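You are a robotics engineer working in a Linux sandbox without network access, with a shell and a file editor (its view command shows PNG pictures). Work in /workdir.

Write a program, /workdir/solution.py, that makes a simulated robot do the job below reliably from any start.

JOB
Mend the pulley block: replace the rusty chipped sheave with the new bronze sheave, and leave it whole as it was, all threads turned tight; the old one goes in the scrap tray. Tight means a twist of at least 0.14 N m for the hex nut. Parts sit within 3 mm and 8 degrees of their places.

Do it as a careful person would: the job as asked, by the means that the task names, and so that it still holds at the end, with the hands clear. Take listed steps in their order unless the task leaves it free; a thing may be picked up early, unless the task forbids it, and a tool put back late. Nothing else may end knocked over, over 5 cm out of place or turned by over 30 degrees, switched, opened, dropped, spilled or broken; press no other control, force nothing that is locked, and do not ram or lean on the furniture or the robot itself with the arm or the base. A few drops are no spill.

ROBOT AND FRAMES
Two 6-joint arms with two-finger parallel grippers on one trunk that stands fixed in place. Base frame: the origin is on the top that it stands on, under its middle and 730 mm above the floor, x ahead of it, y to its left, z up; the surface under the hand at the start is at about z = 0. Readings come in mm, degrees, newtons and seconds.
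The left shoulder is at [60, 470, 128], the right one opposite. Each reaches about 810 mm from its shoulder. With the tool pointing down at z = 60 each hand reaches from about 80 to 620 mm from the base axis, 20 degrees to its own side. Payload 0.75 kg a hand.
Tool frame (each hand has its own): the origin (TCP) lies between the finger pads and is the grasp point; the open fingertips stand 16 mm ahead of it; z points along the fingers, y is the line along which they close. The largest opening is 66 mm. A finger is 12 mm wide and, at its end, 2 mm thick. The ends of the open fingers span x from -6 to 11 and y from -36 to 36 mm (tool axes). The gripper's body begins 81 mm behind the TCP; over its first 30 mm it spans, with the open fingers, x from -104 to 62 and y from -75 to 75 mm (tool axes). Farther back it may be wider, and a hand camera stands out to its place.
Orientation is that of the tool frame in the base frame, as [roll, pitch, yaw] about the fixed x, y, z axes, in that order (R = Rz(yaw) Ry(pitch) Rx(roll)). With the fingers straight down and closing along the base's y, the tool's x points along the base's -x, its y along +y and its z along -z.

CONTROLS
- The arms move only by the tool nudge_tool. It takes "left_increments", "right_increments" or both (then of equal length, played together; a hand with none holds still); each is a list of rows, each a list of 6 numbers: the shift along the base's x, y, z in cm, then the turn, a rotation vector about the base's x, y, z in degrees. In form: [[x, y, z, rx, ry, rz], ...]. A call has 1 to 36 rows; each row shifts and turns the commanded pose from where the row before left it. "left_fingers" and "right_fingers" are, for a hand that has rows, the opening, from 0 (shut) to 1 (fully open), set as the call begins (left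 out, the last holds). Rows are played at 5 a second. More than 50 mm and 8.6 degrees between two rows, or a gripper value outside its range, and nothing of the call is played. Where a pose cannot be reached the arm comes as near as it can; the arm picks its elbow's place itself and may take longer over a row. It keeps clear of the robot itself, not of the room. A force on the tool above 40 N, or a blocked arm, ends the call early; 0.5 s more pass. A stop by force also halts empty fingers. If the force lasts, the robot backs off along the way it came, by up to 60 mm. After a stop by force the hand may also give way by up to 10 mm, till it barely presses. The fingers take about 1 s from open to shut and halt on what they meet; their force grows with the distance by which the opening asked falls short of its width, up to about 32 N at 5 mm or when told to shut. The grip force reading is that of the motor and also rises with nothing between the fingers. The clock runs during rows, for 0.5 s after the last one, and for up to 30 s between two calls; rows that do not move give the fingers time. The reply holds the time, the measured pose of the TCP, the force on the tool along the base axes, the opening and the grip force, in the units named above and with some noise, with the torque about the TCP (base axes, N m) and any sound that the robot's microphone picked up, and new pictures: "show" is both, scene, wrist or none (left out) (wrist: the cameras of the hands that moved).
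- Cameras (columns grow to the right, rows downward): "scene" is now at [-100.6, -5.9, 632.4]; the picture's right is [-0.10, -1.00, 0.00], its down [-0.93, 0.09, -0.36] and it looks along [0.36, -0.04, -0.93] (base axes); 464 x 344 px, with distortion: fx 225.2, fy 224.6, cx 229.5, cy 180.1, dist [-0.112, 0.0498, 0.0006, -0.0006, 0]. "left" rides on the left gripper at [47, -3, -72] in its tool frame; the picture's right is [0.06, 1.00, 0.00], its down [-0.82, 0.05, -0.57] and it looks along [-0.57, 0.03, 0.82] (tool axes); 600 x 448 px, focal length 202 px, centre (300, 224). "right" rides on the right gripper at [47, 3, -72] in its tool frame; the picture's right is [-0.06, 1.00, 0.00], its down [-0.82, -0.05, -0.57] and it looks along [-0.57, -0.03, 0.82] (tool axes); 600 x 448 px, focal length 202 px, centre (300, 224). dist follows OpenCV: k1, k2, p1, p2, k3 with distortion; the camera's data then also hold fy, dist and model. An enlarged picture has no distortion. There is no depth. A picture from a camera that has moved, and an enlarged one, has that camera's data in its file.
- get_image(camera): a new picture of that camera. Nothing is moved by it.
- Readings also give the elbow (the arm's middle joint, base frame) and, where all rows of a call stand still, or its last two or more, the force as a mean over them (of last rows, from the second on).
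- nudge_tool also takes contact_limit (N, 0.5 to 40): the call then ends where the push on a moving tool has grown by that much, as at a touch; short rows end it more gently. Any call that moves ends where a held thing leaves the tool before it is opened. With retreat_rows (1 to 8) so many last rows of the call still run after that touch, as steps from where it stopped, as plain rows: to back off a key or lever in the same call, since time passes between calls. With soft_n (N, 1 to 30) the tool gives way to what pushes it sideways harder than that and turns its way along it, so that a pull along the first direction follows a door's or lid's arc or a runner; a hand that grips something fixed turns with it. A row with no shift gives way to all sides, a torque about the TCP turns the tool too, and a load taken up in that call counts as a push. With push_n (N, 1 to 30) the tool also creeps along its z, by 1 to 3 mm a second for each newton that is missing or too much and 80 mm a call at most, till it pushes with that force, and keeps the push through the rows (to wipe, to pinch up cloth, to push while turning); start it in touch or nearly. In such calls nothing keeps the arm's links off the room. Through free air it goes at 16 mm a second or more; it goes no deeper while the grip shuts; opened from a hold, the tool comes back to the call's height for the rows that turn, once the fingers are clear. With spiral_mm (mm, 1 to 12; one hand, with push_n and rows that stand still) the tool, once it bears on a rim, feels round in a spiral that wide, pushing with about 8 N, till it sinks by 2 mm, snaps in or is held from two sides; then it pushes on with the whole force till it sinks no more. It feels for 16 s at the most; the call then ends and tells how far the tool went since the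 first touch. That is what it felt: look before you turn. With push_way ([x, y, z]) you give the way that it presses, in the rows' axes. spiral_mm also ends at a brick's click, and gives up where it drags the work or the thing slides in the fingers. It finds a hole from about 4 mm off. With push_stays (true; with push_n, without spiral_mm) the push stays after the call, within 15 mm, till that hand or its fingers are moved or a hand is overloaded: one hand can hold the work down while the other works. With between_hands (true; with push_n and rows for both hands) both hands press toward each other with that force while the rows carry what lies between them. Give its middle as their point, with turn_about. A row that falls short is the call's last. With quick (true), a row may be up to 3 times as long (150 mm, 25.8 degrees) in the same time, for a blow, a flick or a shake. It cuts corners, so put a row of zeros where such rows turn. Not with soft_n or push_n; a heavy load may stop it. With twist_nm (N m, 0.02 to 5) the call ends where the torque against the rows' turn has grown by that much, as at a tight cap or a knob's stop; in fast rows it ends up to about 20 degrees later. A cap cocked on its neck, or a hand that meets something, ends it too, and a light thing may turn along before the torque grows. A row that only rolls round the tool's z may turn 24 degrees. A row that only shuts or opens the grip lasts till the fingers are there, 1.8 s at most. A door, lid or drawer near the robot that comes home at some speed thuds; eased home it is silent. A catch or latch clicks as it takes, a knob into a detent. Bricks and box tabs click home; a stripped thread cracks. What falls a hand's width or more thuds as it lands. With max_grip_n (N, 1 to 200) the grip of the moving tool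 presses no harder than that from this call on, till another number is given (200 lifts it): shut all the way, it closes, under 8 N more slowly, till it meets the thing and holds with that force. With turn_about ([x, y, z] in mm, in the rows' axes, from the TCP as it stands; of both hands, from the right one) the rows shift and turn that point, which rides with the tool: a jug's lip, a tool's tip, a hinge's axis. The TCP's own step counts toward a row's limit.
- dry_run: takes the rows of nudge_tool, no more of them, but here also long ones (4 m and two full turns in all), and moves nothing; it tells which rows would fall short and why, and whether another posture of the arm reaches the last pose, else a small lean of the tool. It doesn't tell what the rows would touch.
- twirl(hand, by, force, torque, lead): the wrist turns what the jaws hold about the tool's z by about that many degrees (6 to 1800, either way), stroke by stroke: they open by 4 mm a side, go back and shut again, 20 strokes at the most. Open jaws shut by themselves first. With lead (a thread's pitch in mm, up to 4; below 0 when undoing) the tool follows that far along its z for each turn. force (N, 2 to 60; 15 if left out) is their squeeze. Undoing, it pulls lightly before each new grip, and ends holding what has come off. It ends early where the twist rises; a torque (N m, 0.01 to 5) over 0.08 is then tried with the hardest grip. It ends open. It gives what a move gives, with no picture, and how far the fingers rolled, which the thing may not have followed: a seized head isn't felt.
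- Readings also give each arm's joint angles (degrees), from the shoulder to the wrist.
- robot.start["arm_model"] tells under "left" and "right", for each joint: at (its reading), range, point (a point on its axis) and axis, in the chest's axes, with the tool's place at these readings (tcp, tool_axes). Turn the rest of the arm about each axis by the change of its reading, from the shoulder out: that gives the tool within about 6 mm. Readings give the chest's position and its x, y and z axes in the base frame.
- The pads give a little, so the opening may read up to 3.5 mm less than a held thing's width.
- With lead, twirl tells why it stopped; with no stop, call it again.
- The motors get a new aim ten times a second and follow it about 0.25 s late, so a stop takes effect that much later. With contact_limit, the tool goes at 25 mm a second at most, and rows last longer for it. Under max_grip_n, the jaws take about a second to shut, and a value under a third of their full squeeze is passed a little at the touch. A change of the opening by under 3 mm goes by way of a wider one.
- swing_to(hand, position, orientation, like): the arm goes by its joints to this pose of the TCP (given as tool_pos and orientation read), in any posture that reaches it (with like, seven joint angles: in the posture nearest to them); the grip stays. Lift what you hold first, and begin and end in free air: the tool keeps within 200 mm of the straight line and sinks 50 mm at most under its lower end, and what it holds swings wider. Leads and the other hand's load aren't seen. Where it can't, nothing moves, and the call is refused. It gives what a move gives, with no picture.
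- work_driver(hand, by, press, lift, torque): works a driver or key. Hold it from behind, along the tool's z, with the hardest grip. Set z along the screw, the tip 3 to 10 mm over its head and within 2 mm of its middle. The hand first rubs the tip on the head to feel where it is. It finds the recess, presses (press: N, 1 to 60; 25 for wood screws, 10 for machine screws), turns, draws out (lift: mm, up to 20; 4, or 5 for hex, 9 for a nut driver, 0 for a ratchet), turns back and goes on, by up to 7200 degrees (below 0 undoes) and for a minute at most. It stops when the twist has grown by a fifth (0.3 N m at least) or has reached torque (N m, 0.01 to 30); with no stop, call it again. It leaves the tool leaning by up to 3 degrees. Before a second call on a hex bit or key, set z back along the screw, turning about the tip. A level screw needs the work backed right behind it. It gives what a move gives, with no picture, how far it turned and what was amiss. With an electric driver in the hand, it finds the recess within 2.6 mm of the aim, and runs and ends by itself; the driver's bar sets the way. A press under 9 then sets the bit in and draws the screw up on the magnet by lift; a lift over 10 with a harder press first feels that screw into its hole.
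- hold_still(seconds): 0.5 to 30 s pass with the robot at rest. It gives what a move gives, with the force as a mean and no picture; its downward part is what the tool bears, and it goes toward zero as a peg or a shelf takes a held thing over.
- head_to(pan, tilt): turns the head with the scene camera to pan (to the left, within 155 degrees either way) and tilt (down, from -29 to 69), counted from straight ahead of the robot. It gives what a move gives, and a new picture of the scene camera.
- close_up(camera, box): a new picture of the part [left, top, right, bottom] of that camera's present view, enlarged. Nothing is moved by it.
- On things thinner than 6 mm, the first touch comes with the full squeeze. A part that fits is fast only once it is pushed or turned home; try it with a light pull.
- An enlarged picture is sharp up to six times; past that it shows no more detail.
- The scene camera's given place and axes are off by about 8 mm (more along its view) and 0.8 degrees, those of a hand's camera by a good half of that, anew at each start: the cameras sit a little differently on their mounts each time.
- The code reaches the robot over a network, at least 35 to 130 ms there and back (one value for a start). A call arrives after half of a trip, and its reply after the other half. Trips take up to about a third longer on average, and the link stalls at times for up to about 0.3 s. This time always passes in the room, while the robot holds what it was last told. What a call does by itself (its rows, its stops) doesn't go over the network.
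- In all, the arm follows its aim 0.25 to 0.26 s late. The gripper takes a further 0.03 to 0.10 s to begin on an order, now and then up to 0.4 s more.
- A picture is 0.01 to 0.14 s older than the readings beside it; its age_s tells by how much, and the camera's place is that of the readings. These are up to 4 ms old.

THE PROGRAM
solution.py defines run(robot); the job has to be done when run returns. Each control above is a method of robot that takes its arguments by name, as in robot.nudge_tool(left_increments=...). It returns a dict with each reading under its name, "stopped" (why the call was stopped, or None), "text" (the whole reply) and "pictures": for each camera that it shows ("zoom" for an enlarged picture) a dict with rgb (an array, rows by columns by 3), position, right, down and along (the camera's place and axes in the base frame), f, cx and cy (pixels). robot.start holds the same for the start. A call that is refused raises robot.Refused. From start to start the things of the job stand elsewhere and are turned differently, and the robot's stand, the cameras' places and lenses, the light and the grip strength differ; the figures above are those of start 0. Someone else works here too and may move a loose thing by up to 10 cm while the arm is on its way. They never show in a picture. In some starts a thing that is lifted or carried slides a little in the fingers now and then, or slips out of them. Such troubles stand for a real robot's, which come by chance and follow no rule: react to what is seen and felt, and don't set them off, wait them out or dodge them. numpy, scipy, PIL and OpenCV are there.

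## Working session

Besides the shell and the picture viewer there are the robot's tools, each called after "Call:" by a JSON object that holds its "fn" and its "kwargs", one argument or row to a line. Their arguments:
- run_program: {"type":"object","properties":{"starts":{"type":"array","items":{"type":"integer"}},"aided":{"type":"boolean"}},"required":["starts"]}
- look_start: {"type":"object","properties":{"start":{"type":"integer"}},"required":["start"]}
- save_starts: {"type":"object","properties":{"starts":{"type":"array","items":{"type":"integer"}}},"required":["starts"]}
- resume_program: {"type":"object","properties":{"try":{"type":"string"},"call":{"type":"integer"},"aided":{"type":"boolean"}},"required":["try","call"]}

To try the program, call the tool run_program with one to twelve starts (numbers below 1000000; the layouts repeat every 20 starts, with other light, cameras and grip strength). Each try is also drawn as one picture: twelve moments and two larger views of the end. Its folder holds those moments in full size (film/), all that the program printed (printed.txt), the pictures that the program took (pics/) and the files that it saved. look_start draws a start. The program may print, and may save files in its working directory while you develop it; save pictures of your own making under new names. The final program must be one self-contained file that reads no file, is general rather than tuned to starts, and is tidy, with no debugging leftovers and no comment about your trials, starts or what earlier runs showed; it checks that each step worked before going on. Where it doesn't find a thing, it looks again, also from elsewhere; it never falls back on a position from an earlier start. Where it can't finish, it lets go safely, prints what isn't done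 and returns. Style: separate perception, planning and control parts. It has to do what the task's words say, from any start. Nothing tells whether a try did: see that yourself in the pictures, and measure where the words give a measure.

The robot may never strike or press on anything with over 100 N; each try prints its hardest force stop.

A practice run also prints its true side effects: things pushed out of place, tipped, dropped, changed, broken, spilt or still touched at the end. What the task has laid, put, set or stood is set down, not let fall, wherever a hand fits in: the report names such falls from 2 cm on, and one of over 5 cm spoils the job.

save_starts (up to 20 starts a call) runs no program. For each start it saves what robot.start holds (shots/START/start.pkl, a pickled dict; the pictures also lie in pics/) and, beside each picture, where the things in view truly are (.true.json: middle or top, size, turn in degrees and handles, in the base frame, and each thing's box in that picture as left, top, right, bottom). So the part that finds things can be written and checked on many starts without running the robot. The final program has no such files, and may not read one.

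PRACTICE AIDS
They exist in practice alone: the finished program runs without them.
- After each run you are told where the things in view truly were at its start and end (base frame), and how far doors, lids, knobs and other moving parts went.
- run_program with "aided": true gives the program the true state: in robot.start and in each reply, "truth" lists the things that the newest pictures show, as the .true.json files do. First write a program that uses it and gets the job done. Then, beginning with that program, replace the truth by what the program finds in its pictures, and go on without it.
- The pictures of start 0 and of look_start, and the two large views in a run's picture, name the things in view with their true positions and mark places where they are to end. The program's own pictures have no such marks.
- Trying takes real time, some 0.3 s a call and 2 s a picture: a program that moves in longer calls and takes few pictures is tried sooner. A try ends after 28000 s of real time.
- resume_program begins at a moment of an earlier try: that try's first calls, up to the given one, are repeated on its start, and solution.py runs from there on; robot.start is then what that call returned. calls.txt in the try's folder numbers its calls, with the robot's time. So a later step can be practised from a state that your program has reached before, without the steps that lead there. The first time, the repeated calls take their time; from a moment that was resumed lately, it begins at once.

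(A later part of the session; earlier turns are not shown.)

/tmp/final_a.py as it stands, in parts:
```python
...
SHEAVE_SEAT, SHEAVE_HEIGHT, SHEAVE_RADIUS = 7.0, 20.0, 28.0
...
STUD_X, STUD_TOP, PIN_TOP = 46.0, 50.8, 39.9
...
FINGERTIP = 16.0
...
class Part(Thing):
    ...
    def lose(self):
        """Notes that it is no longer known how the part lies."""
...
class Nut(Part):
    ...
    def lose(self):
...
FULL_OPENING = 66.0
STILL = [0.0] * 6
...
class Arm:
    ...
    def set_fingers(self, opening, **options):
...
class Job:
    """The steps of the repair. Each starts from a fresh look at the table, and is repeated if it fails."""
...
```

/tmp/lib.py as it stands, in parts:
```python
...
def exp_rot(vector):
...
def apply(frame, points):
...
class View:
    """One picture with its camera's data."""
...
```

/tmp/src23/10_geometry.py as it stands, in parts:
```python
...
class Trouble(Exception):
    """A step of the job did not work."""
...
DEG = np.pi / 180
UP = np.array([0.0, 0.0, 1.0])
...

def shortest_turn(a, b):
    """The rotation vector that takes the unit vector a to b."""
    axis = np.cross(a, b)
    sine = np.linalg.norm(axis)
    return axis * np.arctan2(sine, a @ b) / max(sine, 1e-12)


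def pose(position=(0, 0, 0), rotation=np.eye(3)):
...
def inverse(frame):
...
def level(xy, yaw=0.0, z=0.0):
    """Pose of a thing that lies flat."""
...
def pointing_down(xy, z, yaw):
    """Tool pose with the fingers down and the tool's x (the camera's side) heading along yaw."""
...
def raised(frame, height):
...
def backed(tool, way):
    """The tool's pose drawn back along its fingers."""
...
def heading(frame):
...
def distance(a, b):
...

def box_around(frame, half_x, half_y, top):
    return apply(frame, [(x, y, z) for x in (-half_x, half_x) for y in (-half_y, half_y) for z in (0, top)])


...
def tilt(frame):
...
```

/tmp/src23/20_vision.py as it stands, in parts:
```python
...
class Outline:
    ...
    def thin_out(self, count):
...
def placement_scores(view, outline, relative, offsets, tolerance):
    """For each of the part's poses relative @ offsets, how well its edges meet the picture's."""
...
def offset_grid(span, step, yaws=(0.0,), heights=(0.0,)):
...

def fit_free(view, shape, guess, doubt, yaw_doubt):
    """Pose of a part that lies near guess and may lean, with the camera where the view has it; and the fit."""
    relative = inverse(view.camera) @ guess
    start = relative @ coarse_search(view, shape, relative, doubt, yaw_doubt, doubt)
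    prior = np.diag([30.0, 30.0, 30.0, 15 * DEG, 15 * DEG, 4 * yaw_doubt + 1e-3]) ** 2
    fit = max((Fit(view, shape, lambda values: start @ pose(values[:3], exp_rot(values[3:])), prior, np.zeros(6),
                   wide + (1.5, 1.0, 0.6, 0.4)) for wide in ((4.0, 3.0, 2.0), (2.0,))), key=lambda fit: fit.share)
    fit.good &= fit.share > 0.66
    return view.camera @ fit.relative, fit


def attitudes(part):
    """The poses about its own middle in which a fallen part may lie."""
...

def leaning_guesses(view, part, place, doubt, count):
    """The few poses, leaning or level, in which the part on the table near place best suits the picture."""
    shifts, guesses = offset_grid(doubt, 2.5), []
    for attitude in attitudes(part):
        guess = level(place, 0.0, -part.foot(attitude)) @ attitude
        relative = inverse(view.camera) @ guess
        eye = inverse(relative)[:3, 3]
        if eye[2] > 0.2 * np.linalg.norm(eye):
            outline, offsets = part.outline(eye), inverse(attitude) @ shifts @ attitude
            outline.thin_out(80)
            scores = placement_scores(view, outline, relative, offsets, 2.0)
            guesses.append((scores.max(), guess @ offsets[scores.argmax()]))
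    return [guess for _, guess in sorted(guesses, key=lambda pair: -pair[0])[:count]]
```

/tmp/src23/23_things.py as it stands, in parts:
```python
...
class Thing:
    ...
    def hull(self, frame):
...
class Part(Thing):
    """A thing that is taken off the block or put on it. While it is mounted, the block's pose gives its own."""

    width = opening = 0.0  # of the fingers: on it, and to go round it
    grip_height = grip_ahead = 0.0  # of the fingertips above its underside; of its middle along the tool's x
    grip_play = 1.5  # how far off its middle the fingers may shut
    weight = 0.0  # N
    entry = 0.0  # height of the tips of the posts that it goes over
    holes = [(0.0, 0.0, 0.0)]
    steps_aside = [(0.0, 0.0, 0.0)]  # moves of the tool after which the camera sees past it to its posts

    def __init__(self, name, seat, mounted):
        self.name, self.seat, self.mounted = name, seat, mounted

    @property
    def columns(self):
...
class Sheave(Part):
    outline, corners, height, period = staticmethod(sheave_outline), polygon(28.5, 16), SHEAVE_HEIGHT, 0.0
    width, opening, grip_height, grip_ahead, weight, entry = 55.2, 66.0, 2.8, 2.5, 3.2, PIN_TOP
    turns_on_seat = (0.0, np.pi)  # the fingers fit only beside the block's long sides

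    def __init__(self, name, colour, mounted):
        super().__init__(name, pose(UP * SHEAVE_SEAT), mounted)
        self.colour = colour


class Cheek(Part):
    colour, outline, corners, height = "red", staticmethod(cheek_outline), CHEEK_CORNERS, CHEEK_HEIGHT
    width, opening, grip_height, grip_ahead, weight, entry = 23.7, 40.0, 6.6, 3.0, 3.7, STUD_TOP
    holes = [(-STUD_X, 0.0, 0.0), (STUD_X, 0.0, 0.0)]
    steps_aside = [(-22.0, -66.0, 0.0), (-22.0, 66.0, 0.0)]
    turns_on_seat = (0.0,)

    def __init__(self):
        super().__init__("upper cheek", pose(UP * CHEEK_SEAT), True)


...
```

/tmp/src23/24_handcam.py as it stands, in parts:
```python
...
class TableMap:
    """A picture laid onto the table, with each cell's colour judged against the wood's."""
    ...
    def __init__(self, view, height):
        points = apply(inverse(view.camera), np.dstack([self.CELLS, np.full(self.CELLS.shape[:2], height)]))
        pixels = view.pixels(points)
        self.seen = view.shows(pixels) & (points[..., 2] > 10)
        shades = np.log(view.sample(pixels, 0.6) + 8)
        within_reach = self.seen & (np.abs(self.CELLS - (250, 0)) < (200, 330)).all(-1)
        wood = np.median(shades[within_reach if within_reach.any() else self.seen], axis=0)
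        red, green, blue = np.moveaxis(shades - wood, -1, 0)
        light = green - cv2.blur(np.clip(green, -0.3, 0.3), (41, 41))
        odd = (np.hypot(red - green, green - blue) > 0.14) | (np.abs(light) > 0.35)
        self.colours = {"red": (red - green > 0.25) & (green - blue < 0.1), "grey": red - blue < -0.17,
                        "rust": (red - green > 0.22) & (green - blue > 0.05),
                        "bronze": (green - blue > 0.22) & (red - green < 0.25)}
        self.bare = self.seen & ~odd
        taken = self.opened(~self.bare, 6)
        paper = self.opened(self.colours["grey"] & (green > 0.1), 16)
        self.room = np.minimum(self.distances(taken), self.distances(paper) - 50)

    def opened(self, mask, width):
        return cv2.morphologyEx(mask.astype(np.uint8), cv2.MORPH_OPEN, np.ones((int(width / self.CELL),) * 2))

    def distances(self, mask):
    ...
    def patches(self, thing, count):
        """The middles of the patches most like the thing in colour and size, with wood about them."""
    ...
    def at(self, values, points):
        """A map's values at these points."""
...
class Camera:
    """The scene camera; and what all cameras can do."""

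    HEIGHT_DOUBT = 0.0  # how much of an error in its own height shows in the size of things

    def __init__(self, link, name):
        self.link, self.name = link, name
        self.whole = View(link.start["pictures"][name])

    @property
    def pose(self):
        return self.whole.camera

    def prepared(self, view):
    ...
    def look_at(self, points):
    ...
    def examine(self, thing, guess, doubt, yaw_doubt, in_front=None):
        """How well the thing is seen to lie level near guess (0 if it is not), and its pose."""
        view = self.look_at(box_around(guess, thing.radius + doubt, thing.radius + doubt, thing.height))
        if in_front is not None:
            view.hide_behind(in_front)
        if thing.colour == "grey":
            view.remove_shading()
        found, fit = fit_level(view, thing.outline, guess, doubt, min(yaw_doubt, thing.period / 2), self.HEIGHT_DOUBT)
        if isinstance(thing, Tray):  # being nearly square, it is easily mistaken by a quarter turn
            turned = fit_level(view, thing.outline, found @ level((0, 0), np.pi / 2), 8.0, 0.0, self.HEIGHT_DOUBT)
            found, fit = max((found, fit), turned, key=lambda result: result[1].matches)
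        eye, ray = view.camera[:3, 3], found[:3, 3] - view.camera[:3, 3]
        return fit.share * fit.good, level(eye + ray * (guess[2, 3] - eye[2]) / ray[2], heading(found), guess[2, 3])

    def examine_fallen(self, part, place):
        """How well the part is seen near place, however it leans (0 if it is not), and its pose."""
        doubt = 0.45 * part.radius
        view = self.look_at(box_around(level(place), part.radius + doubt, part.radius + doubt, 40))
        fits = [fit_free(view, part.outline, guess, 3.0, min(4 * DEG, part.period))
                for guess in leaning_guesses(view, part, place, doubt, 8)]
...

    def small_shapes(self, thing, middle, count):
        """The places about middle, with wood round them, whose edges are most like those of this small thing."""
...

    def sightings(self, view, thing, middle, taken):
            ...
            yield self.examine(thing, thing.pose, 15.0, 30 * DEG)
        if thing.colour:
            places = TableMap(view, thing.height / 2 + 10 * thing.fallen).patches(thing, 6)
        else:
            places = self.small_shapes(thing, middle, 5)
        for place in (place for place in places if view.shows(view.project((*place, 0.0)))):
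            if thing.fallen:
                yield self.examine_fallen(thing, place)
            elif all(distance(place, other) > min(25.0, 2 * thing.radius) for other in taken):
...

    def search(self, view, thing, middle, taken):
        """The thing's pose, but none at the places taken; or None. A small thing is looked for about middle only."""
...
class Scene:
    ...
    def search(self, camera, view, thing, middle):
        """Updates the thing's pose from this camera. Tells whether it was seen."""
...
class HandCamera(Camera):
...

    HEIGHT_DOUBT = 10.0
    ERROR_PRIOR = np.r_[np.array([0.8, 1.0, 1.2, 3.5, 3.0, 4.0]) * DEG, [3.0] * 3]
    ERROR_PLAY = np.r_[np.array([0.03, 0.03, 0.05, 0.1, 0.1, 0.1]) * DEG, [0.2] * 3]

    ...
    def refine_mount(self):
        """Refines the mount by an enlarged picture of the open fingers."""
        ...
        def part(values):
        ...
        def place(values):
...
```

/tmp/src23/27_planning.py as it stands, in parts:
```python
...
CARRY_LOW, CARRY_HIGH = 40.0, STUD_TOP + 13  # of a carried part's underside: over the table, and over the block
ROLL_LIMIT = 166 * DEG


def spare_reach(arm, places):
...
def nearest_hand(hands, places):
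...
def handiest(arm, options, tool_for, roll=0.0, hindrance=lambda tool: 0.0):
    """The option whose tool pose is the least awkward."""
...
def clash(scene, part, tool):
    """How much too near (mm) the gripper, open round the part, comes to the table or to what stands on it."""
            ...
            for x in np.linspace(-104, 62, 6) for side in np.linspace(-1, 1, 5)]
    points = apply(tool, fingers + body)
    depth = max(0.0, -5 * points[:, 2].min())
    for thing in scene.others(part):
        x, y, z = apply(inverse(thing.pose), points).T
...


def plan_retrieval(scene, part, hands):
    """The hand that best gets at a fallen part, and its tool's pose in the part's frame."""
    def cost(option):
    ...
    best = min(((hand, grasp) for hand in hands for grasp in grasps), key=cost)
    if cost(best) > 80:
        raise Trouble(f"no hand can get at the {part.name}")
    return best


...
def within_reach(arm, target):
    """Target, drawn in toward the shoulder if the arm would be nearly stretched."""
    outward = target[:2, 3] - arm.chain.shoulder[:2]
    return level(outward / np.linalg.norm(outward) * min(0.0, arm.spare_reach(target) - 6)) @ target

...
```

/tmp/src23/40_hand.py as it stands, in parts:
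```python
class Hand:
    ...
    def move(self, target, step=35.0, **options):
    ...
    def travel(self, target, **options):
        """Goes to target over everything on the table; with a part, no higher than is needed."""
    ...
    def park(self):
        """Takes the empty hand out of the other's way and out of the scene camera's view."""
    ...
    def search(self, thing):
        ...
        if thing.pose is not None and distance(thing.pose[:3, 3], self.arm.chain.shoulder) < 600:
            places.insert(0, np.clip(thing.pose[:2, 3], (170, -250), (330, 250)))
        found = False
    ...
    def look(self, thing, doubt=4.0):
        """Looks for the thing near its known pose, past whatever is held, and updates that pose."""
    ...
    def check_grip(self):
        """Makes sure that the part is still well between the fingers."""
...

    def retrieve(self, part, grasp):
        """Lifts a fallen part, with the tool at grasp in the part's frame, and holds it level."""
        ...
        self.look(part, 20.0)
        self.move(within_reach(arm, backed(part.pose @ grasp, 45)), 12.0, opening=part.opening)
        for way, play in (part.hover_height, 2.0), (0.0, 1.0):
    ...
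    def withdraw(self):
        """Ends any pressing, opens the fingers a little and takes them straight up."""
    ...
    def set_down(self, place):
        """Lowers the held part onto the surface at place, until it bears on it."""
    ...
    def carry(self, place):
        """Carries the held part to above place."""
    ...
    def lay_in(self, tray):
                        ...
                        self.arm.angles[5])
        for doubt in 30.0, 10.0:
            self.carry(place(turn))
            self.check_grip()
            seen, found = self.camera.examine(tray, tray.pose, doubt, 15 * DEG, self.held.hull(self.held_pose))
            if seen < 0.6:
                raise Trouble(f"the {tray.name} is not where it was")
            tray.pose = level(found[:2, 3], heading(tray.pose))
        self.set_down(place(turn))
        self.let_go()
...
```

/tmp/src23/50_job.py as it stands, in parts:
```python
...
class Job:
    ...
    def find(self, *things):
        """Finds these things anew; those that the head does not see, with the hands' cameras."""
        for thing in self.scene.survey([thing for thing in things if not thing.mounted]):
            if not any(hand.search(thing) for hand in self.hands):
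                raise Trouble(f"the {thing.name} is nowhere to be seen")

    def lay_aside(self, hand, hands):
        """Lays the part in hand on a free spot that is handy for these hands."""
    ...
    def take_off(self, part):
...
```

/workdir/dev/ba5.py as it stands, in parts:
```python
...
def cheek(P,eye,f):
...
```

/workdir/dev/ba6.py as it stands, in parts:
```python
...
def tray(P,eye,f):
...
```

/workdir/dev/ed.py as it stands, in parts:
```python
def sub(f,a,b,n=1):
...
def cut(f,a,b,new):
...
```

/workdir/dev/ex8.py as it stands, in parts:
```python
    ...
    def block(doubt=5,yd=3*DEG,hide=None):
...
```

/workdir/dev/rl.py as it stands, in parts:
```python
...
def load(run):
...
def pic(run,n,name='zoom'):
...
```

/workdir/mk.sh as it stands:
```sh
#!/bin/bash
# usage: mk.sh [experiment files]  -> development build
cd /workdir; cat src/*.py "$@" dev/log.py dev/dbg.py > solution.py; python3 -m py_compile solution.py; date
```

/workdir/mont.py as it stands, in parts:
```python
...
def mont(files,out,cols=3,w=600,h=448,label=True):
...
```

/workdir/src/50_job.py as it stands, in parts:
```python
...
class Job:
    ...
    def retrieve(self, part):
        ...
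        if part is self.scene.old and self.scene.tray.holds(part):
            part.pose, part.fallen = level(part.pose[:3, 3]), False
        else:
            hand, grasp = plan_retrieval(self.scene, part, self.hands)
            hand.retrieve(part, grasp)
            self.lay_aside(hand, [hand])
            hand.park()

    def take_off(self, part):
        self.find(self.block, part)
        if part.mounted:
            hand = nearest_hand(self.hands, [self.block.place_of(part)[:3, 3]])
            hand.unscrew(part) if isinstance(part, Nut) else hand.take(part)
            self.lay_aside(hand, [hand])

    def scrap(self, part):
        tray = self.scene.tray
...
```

```bash
cd /workdir; PYTHONPATH=$PYTHONPATH:dev python3 - <<'E'
from ed import *
# tray
cut('src/40_hand.py','''        for doubt in 30.0, 10.0:
''','''        self.set_down(place(turn))''','''        self.carry(place(turn))
        self.check_grip()
        seen, found = self.camera.examine(tray, tray.pose, 20.0, 10 * DEG, self.held.hull(self.held_pose))
        if seen < 0.6 or distance(found[:3, 3], tray.pose[:3, 3]) > 30:
            raise Trouble(f"the {tray.name} is not where it was")
        tray.pose = level((found[:2, 3] + tray.pose[:2, 3]) / 2, heading(tray.pose))  # both cameras count alike
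''')
# geometry
sub('src/10_geometry.py','''def shortest_turn(''','''def unit(vector):
    return vector / np.linalg.norm(vector)


def shortest_turn(''')
sub('src/10_geometry.py','''def box_around(''','''def along_sight(eye, point, height):
    """Where the line of sight from eye through point is at this height."""
    return eye + (point - eye) * (height - eye[2]) / (point[2] - eye[2])


def box_around(''')
sub('src/27_planning.py','''    outward = target[:2, 3] - arm.chain.shoulder[:2]
    return level(outward / np.linalg.norm(outward) * min(''','''    outward = unit(target[:2, 3] - arm.chain.shoulder[:2])
    return level(outward * min(''')
# vision
sub('src/20_vision.py','''    fit.good &= fit.share > 0.66
''','''    fit.good &= fit.share > 0.66 and not edge_on(fit.relative)
''')
sub('src/20_vision.py','''def fit_free(''','''def edge_on(relative):
    """Whether a part at this pose in the camera's frame shows too little of its face to be told."""
    return unit(inverse(relative)[:3, 3])[2] < 0.2


def fit_free(''')
cut('src/20_vision.py','def leaning_guesses(',None,'''def leaning_guesses(view, part, middle, doubt, foot, count):
    """The few poses, leaning or level, that best suit the picture of a part whose lowest point is at the height foot.

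    The part's middle is seen about where the point middle is.
    """
    shifts, guesses = offset_grid(doubt, 2.5), []
    for attitude in attitudes(part):
        guess = pose(along_sight(view.camera[:3, 3], middle, foot - part.foot(attitude))) @ attitude
        relative = inverse(view.camera) @ guess
        if not edge_on(relative):
            outline, offsets = part.outline(inverse(relative)[:3, 3]), inverse(attitude) @ shifts @ attitude
            outline.thin_out(80)
            scores = placement_scores(view, outline, relative, offsets, 2.0)
            guesses.append((scores.max(), guess @ offsets[scores.argmax()]))
    return [guess for _, guess in sorted(guesses, key=lambda pair: -pair[0])[:count]]
''')
sub('src/24_handcam.py','''        eye, ray = view.camera[:3, 3], found[:3, 3] - view.camera[:3, 3]
        return fit.share * fit.good, level(eye + ray * (guess[2, 3] - eye[2]) / ray[2], heading(found), guess[2, 3])
''','''        place = along_sight(view.camera[:3, 3], found[:3, 3], guess[2, 3])
        return fit.share * fit.good, level(place, heading(found), place[2])
''')
cut('src/24_handcam.py','    def examine_fallen(','    def small_shapes(','''    def examine_fallen(self, part, middle):
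        """How well the part is seen about middle, however it leans (0 if it is not), and its pose."""
        doubt = 0.45 * part.radius
        view = self.look_at(box_around(level(middle), part.radius + doubt, part.radius + doubt, 40))
        fits = [fit_free(view, part.outline, guess, 3.0, min(4 * DEG, part.period))
                for foot in self.FALLEN_FEET for guess in leaning_guesses(view, part, middle, doubt, foot, 8)]
        share, found = max(((fit.share * fit.good, found) for found, fit in fits), key=lambda pair: pair[0])
        foot = part.foot(found)
        if foot < 15:  # it is taken to touch the table
            found[:3, 3] = along_sight(view.camera[:3, 3], found[:3, 3], found[2, 3] - foot)
        return share * (foot < STUD_TOP + 20), found

''')
sub('src/24_handcam.py','''    HEIGHT_DOUBT = 0.0  # how much of an error in its own height shows in the size of things
''','''    HEIGHT_DOUBT = 0.0  # how much of an error in its own height shows in the size of things
    FALLEN_FEET = (0.0,)  # the heights at which a fallen part is sought, so far as they differ in its size
''')
sub('src/24_handcam.py','''    HEIGHT_DOUBT = 10.0
''','''    HEIGHT_DOUBT, FALLEN_FEET = 10.0, (0.0, 33.0)
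''')
sub('src/24_handcam.py','''        if thing.colour:
            places = TableMap(view, thing.height / 2 + 10 * thing.fallen).patches(thing, 6)
        else:
            places = self.small_shapes(thing, middle, 5)
''','''        height = thing.height / 2 + 10 * thing.fallen
        places = TableMap(view, height).patches(thing, 6) if thing.colour else self.small_shapes(thing, middle, 5)
''')
sub('src/24_handcam.py','self.examine_fallen(thing, place)','self.examine_fallen(thing, np.r_[place, height])')
sub('src/40_hand.py','places.insert(0, np.clip(thing.pose[:2, 3], (170, -250), (330, 250)))','places.insert(0, np.clip(thing.pose[:2, 3], (170, -250), (420, 250)))')
# planning
sub('src/27_planning.py','''    """The hand that best gets at a fallen part, and its tool's pose in the part's frame."""''','''    """The hand that best gets at a fallen part, its tool's pose in the part's frame, and how awkward that is."""''')
sub('src/27_planning.py','''    if cost(best) > 80:
        raise Trouble(f"no hand can get at the {part.name}")
    return best
''','''    return *best, cost(best)


def plan_pressing(arm, part):
    """The tool's poses before and after its fingertips press down the raised edge of a leaning part."""
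    normal, lever = part.pose[:3, 2], part.corners[:, 1].max() - 7
    touch = part.pose[:3, 3] + lever * unit(UP - normal * normal[2]) + part.edge_height * normal
    downhill = np.arctan2(normal[1], normal[0])
    tool = handiest(arm, [pointing_down(touch, touch[2] + FINGERTIP, downhill + turn * DEG) for turn in (-20, 0, 20)],
                    lambda tool: tool)
    return [pose(way * unit(normal + UP)) @ tool for way in (15, -5 - lever * tilt(part.pose))]
''')
sub('src/23_things.py','''    weight = 0.0  # N
''','''    edge_height = 0.0  # of its upper face, at its outer edge
    weight = 0.0  # N
''')
sub('src/23_things.py','''    turns_on_seat = (0.0, np.pi)  #''','''    edge_height = SHEAVE_HEIGHT - 1
    turns_on_seat = (0.0, np.pi)  #''')
sub('src/23_things.py','''    holes = [(-STUD_X, 0.0, 0.0), (STUD_X, 0.0, 0.0)]
''','''    edge_height = 4.1
    holes = [(-STUD_X, 0.0, 0.0), (STUD_X, 0.0, 0.0)]
''')
cut('src/40_hand.py','    def retrieve(','''        self.move(within_reach(arm, backed(part.pose @ grasp, 45))''','''    def approach_fallen(self, part, tool):
        """Brings the open hand to some way off this pose of its tool, and finds the fallen part from there."""
        viewpoint = within_reach(self.arm, raised(backed(tool, 50), 35))
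        above = pointing_down(viewpoint[:3, 3], viewpoint[2, 3] + 20, heading(viewpoint))
        self.travel(within_reach(self.arm, above), opening=FULL_OPENING)
        if not self.calibrated:
            self.camera.refine_mount()
        self.move(viewpoint)
        self.look(part, 20.0)

    def press_flat(self, part):
        """Presses down the raised edge of a fallen part."""
        self.approach_fallen(part, plan_pressing(self.arm, part)[1])
        self.move(within_reach(self.arm, raised(plan_pressing(self.arm, part)[0], 15)), 12.0)
        self.look(part)
        self.arm.set_fingers(2)
        before, after = plan_pressing(self.arm, part)
        self.move(before, 6.0)
        self.arm.move(after, 2.5, free=False)
        self.withdraw()

    def retrieve(self, part, grasp):
        """Lifts a fallen part, with the tool at grasp in the part's frame, and holds it level."""
        arm = self.arm
        self.approach_fallen(part, part.pose @ grasp)
''')
cut('src/50_job.py','''            part.pose, part.fallen = level(part.pose[:3, 3]), False
''','    def take_off(','''            part.pose, part.fallen = level(part.pose[:3, 3]), False
            return
        hand, grasp, cost = plan_retrieval(self.scene, part, self.hands)
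        if cost > 35 and tilt(part.pose) > 20 * DEG:
            nearest_hand(self.hands, [part.pose[:3, 3]]).press_flat(part)
            self.park()
            self.find(part)
            hand, grasp, cost = plan_retrieval(self.scene, part, self.hands)
        if cost > 80:
            raise Trouble(f"no hand can get at the {part.name}")
        hand.retrieve(part, grasp)
        self.lay_aside(hand, [hand])
        hand.park()

''')
E
./mk.sh; python3 dev/lint.py | tail -4; grep -l resume dev/* | head; ls dev
```

```text
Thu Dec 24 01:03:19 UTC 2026
unknown attrs ['Refused', 'jac']
never used []
long lines 0
constructed ['take off the first nut', 'take off the second nut', 'take off the upper cheek', 'put the rusty sheave in the scrap tray', 'put on the bronze sheave', 'put on the upper cheek', 'screw the first nut tight', 'screw the second nut tight', 'look over the finished work']
an3.py
an4.py
ba1.pkl
ba1.py
ba2.pkl
ba2.py
ba3.py
ba4.py
ba5.py
ba6.py
calls.py
dbg.py
ed.py
ends.sh
ex10.py
ex11.py
ex12.py
ex13.py
ex2.py
ex3.py
ex4.py
ex5.py
ex6.py
ex7.py
ex8.py
ex9.py
exD.py
exM.py
fit0.py
kin.py
lay.py
lib.py
lint.py
log.py
rec.sh
replay.py
rl.py
src_backup_1
stat.py
t_map.py
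why.shgrep: dev/src_backup_1: Is a directory
```

```bash
cd /workdir; cat > dev/mkres.py <<'E'
import json,sys
run,state=sys.argv[1],sys.argv[2]
st=json.loads(open(f'/workdir/runs/{run}/log.jsonl').readline())['r']
open('/workdir/dev/exR.py','w').write(f'''
# development only: resumes from an earlier try
def run(robot):
    st=dict(robot.start); st.setdefault('arm_model',{st['arm_model']!r}); st.setdefault('chest position',{st['chest position']!r})
    robot.nudge_tool(left_increments=[STILL],right_increments=[STILL],left_fingers=1.0,right_fingers=1.0)
    pics={{}}
    for c in ('scene','left','right'):
        r=robot.get_image(camera=c); pics.update(r['pictures'])
    r=robot.hold_still(seconds=0.5); st.update(r); st['pictures']=pics; robot.start=st
    j=Job(robot); s=j.scene
    {state}
    j.run()
''')
E
python3 dev/mkres.py 029_start68 "s.block.pose=level((413,-63),83*DEG); s.tray.pose=level((192,-123),97*DEG); s.old.mounted=False; s.old.pose=level((189,-123)); s.new.mounted=True; s.cheek.pose=level((411,-55),85*DEG); s.cheek.lose(); [(n.lose(),setattr(n,'pose',level(p))) for n,p in zip(s.nuts,((328,-48),(319,-111)))]; st6=j.steps()[5:6]; j.steps=lambda:st6"; ./mk.sh dev/exR.py
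```

```text
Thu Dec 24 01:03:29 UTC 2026
```

Call:
{"fn": "resume_program", "kwargs": {
  "try": "029_start68",
  "call": 363,
  "aided": true
}}

```text
start 68: the program ran to its end; ended at 1132 s after 110 calls; force stops 0; side effects: none; picture: runs/030_start68/film.png
truly, at the start (base frame, mm): hook block middle [406.0, -119.0, 26.0], turned -99.0 degrees; new bronze sheave middle [301.0, 128.0, 10.0], turned -165.0 degrees; upper cheek middle [411.0, -72.0, 35.0], turned -99.0 degrees; hex nut middle [404.0, -118.0, 44.0], turned -99.0 degrees; rusty chipped sheave middle [411.0, -72.0, 17.0], turned -99.0 degrees; scrap top [184.0, -128.0, 4.0], turned -84.0 degrees; spanner middle [221.0, 39.0, 4.0], turned -5.0 degrees; scrap tray middle [184.0, -128.0, 13.0], turned -84.0 degrees; pulley block leaflet middle [631.0, -243.0, 133.0], turned -76.0 degrees
truly, at the end (base frame, mm): hook block middle [406.0, -117.0, 26.0], turned -97.0 degrees; new bronze sheave middle [410.0, -70.0, 17.0], turned -171.0 degrees; upper cheek middle [410.0, -71.0, 35.0], turned -97.0 degrees; hex nut middle [324.0, -55.0, 3.0], turned 48.0 degrees; hex nut middle [315.0, -118.0, 3.0], turned 105.0 degrees; rusty chipped sheave middle [181.0, -128.0, 14.0], turned -39.0 degrees; scrap top [184.0, -128.0, 4.0], turned -84.0 degrees; spanner middle [221.0, 39.0, 4.0], turned -5.0 degrees; scrap tray middle [184.0, -128.0, 13.0], turned -84.0 degrees; pulley block leaflet middle [634.0, -241.0, 133.0], turned -77.0 degrees
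The pulley block is mended.
```

```bash
cd /workdir; grep -vE "fit cheek|trim" runs/030_start68/out.txt | sed -E 's/ +/ /g' | cut -c1-150 | head -48;  awk '/fit cheek/{split($NF,a,"="); k=$1; if (a[2]>m[k]) m[k]=a[2]; if(!(k in o)){o[k]=++n; ks[n]=k}} END{for(i=1;i<=n&&i<36;i++) printf "%s%s ",ks[i],m[ks[i]]}' runs/030_start68/out.txt; python3 - <<'E'
import json
last=None
for l in open('/workdir/runs/030_start68/log.jsonl'):
    e=json.loads(l)
    s=[(t['name'][:5],t['centre'],t['tilt']) for t in e['r'].get('truth') or [] if 'leaflet' in t['name'] or 'cheek' in t['name']]
    for x in s:
        last=last or {}
        if last.get(x[0])!=x and e['n']<75: print(e['n'],x); last[x[0]]=x
E
```

```text
 [5] fit <lambda> n=139 share=0.95
 [5] fit <lambda> n=146 share=1.00
STEP put on the upper cheek 556.0
 [28] survey [('upper cheek', (411.0, -55.0, 85))] missing ['upper cheek']
 [29] l move to [170. 130. 170.] err [0.2 0.3 1.4] [-0.2 0. 0. ] F [ 0.4 -1.1 0. ] w 64.7 
 [37] l move to [330. 130. 170.] err [-4.4 1.6 2.5] [-0.2 -0.2 0. ] F [-4.1 5.8 -3.4] w 64.7 
 [44] l move to [300. 390. 220.] err [ 3.8 1.1 -0.2] [ 0. -0.1 -0. ] F [ 0. 0. -1.4] w 64.7 
 [45] r move to [411. -55. 170.] err [0.2 1.1 0.9] [ 0.1 0. -0. ] F [2. 2.5 0.9] w 66.1 
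 [48] r move to [ 300. -390. 220.] err [-0.3 1. 0.1] [ 0. -0.5 0.2] F [3.1 1.1 1.1] w 66.1 
RETRIEVE [48] right upper cheek at [419. -77. 47.] tilt 43 pitch 22 tool 46 clash 0 spare 21 awk 2.4 cal False
 [50] r move to [ 453. -115. 153.3] err [-0.1 -2.5 3.5] [0.1 0.1 0.1] F [-6.6 -5.5 -4. ] w 66.1 
 [51] fit <lambda> n=145 share=0.99
 [52] r move to [ 453. -115. 133.3] err [ 0.2 -0.7 -4.5] [-0.5 0. 0. ] F [12.3 7.6 1.4] w 66.1 
 [53] look upper cheek at [410.5 -75.5] 84.8 moved [-8.2 1.9] 0.4 tool z 128.8 tilt 45.5 dz -11.8 dlean [0.8 0.3]
 [54] r move to [ 452.1 -102.6 82.5] err [ 0.4 -1. 2.1] [ 0. -0.3 -0.2] F [1.1 1. 0.9] w 40.0 
 [55] r move to [432.9 -90.1 60.7] err [ 0. -1.3 -3.4] [-0.4 -0. -0.4] F [12.5 8.2 0.4] w 40.0 
 [56] look upper cheek at [407.7 -72.8] 86.0 moved [-2.8 2.7] 1.3 tool z 57.3 tilt 46.1 dz 1.5 dlean [-0.3 -0.9]
 [58] r move to [422.5 -82. 53.9] err [-0.4 -0.6 -2.3] [ 0. 0.3 -0. ] F [13.5 9.4 1.4] w 40.0 
 [59] look upper cheek at [407.9 -72.4] 85.9 moved [0.2 0.3] -0.1 tool z 51.6 tilt 45.8 dz 0.9 dlean [ 0.2 -0.4]
 [63] r move to [422. -81.8 80.6] err [ 0.8 -0.3 -1.5] [-0.2 -0.5 0.1] F [ 7.8 4.7 -3.7] w 23.8 
 [64] r move to [407.5 -81.6 85.8] err [2.3 3.6 2.4] [ 0.4 -0.2 -0.3] F [ 1.7 2.8 -4.1] w 23.8 
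 [65] grip upper cheek [ 0.7 0. 24.3] lean [21.1 -0.2] changed [0.2 0. 0.4] [ 0.3 -0. 0.1]
RETRIEVED
 [66] r move to [ 303.3 -289.6 62.3] err [3.2 3.6 2.1] [ 0.5 -0.3 0.1] F [ 4.8 2.8 -3.5] w 23.8 
 [67] grip upper cheek [ 0.8 0. 24.3] lean [21.4 -0. ] changed [ 0.1 -0. 0. ] [ 0.1 -0.3 0.1]
 [68] r move to [ 303.3 -289.8 27.2] err [0.7 0.7 1.1] [-0. 0. -0.2] F [-2.7 -2.4 -5. ] w 23.8 
 [69] sink True 10.6 went 8.5 [ 3.1 1.3 -2.4]
 [70] sink True 4.5 went 0.5 [-0.3 0.1 0.7]
 [73] r move to [ 302.9 -289.6 80. ] err [-0.8 -1.5 1.8] [ 0.3 -0.2 -0.1] F [-2.1 -0.9 -3.3] w 35.8 
 [73] let_go upper cheek [ 303.2 -279.9 -3.03] True
 [74] r move to [ 300. -390. 220.] err [-1.7 -1.8 -1. ] [ 0.3 0. -0.1] F [-2.5 -1.1 -4.7] w 35.8 
 [76] fit block_with_sheave_outline n=224 share=0.91
 [77] survey [('pulley block', (413.0, -63.0, 83)), ('upper cheek', (314.0, -270.0, 82))] missing []
 [78] r move to [412.8 -62.6 93. ] err [-1.5 0.1 0.4] [-0.1 0.1 -0.1] F [ 0.9 0.9 -0.2] w 65.8 
 [79] fit <lambda> n=146 share=1.00
 [80] fit block_with_sheave_outline n=258 share=0.95
 [80] look pulley block at [405.9 -61.8] 84.5 moved [-6.9 0.8] 1.1 tool z 96.5 tilt 3.8
 [81] r move to [424.3 -94.2 93. ] err [ 0.6 0.6 -0.7] [ 0.1 -0. 0.1] F [4.7 4.5 0.6] w 65.8 
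 [82] fit block_with_sheave_outline n=251 share=0.98
 [82] look pulley block at [406.1 -62. ] 84.5 moved [ 0.2 -0.2] 0.0 tool z 92.1 tilt 0.1
 [83] r move to [380.7 -89.3 93. ] err [ 1.9 -1. -0.8] [ 0.2 -0.2 -0.1] F [6.8 7.4 1.1] w 65.8 
 [84] fit block_with_sheave_outline n=254 share=0.97
 [84] look pulley block at [405.8 -61.3] 84.4 moved [-0.2 0.7] -0.1 tool z 92.2 tilt 0.3
 [85] r move to [387.4 -29. 93. ] err [-2.9 -0.7 3.4] [-0.1 0.2 -0. ] F [-7. -9.6 -3.1] w 65.8 
 [86] fit block_with_sheave_outline n=249 share=0.94
 [86] look pulley block at [406.8 -61.2] 84.4 moved [1. 0.1] 0.0 tool z 96.6 tilt 0.0
 [87] r move to [432.1 -34. 93. ] err [-3.1 -0.7 1.7] [ 0. -0.1 0.1] F [-10.3 -12. -4.2] w 65.8 
 [88] fit block_with_sheave_outline n=241 share=0.95
[9]0.31 [10]0.35 [11]0.23 [12]0.37 [13]0.30 [14]0.27 [16]0.39 [17]0.34 [18]0.27 [19]0.35 [20]0.39 [21]0.28 [23]0.38 [24]0.77 [25]0.39 [26]0.25 [27]0.36 [28]0.22 [31]0.25 [32]0.24 [33]0.26 [34]0.27 [35]0.32 [36]0.25 [39]0.34 [40]0.34 [41]0.32 [42]0.29 [43]0.32 [47]0.76 [53]0.90 [56]0.80 [59]0.72 [65]0.90 [67]0.91 0 ('upper', [415.0, -71.0, 52.0], 45)
0 ('pulle', [631.0, -243.0, 133.0], 0)
54 ('pulle', [633.0, -242.0, 133.0], 0)
55 ('pulle', [634.0, -241.0, 133.0], 0)
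62 ('upper', [414.0, -71.0, 52.0], 44)
63 ('upper', [415.0, -72.0, 77.0], 44)
64 ('upper', [412.0, -68.0, 79.0], 4)
66 ('upper', [311.0, -275.0, 53.0], 4)
68 ('upper', [309.0, -280.0, 16.0], 3)
69 ('upper', [307.0, -281.0, 7.0], 2)
70 ('upper', [308.0, -280.0, 7.0], 1)
72 ('upper', [308.0, -280.0, 6.0], 0)
```

```bash
cd /workdir; PYTHONPATH=$PYTHONPATH:dev python3 - <<'E'
from ed import *
sub('src/24_handcam.py','''        self.room = np.minimum(self.distances(taken), self.distances(paper) - 50)
''','''        self.room = np.minimum(self.distances(taken), self.distances(paper) - 50)
        leaflet = self.opened(1 - self.opened(1 - paper, 100), 130)
        self.past_leaflet = self.distances(1 - leaflet) - self.distances(leaflet)  # how far beyond its foot
''')
sub('src/27_planning.py','''    points = apply(tool, fingers + body)
    depth = max(0.0, -5 * points[:, 2].min())
''','''    points = apply(tool, fingers + body + [(x, y, -125) for x in (0, 95) for y in (-40, 40)])
    in_leaflet = scene.table.at(scene.table.past_leaflet, points) + 25 - points[:, 2] / LEAFLET_SLOPE
    depth = max(0.0, -5 * points[:, 2].min(), in_leaflet.max())
''')
sub('src/27_planning.py','''ROLL_LIMIT = 166 * DEG
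''','''ROLL_LIMIT = 166 * DEG
LEAFLET_SLOPE = 2.7
''')
sub('src/50_job.py','''            if not any(hand.search(thing) for hand in self.hands):
''','''            hands = self.hands
            if thing.pose is not None:
                hands = sorted(hands, key=lambda hand: distance(hand.arm.chain.shoulder, thing.pose[:3, 3]))
            if not any(hand.search(thing) for hand in hands):
''')
E
cat > /tmp/t12.py <<'E'
import sys; sys.path.insert(0,'/workdir/dev')
from lib import *
import os
ims=[]
for d in sorted(glob.glob('/workdir/runs/028*'))[:12]:
    run=os.path.basename(d); n=sorted(int(os.path.basename(x).split('_')[0]) for x in glob.glob(d+'/pics/*_scene.png'))[1]
    t=TableMap(View(pic(run,n,'scene')),0.0)
    ims.append(cv2.applyColorMap(np.clip(t.past_leaflet*1+128+40*np.sign(t.past_leaflet),0,255).astype(np.uint8),cv2.COLORMAP_JET)[::-1,::-1].copy())
    if run.endswith('68'): T=t
mont(ims,'/workdir/v/m.png',6,200,136)
run='029_start68'; L=load(run); st=dict(L[0]['r']); st['pictures']={p:pic(run,0,p) for p in L[0]['pics']}
class R: start=st; Refused=ValueError
j=Job(R); s=j.scene; s.table=T; s.block.pose=level((413,-63),83*DEG); s.cheek.lose(); s.new.mounted=True; s.old.mounted=False
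for a in 45,30,20,0:
    s.cheek.pose=level((413,-68),83*DEG,47)@pose(rotation=exp_rot((a*DEG,0,0)))
    h,g,c=plan_retrieval(s,s.cheek,j.hands); print(a,s.cheek.pose[:3,2],h.arm.side,tilt(g)/DEG,c,clash(s,s.cheek,s.cheek.pose@g))
    if a==45: print(plan_pressing(h.arm,s.cheek))
E
python3 /tmp/t12.py;  ./mk.sh dev/exR.py
```

```text
45 [ 0.7  -0.09  0.71] right 21.999999999999996 34.64648862563676 4.7657546052804065
[array([[  0.89,  -0.45,   0.  , 406.13],
       [ -0.45,  -0.89,   0.  , -67.16],
       [  0.  ,   0.  ,  -1.  ,  95.31],
       [  0.  ,   0.  ,   0.  ,   1.  ]]), array([[  0.89,  -0.45,   0.  , 391.97],
       [ -0.45,  -0.89,   0.  , -65.42],
       [  0.  ,   0.  ,  -1.  ,  60.87],
       [  0.  ,   0.  ,   0.  ,   1.  ]])]
30 [ 0.5  -0.06  0.87] right 21.999999999999996 19.611811219616694 1.159671089188187
20 [ 0.34 -0.04  0.94] right 10.99999999999996 12.061632906062654 0.0
0 [0. 0. 1.] right 0.0 3.5958742463381874 0.0
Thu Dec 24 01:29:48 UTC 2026
```

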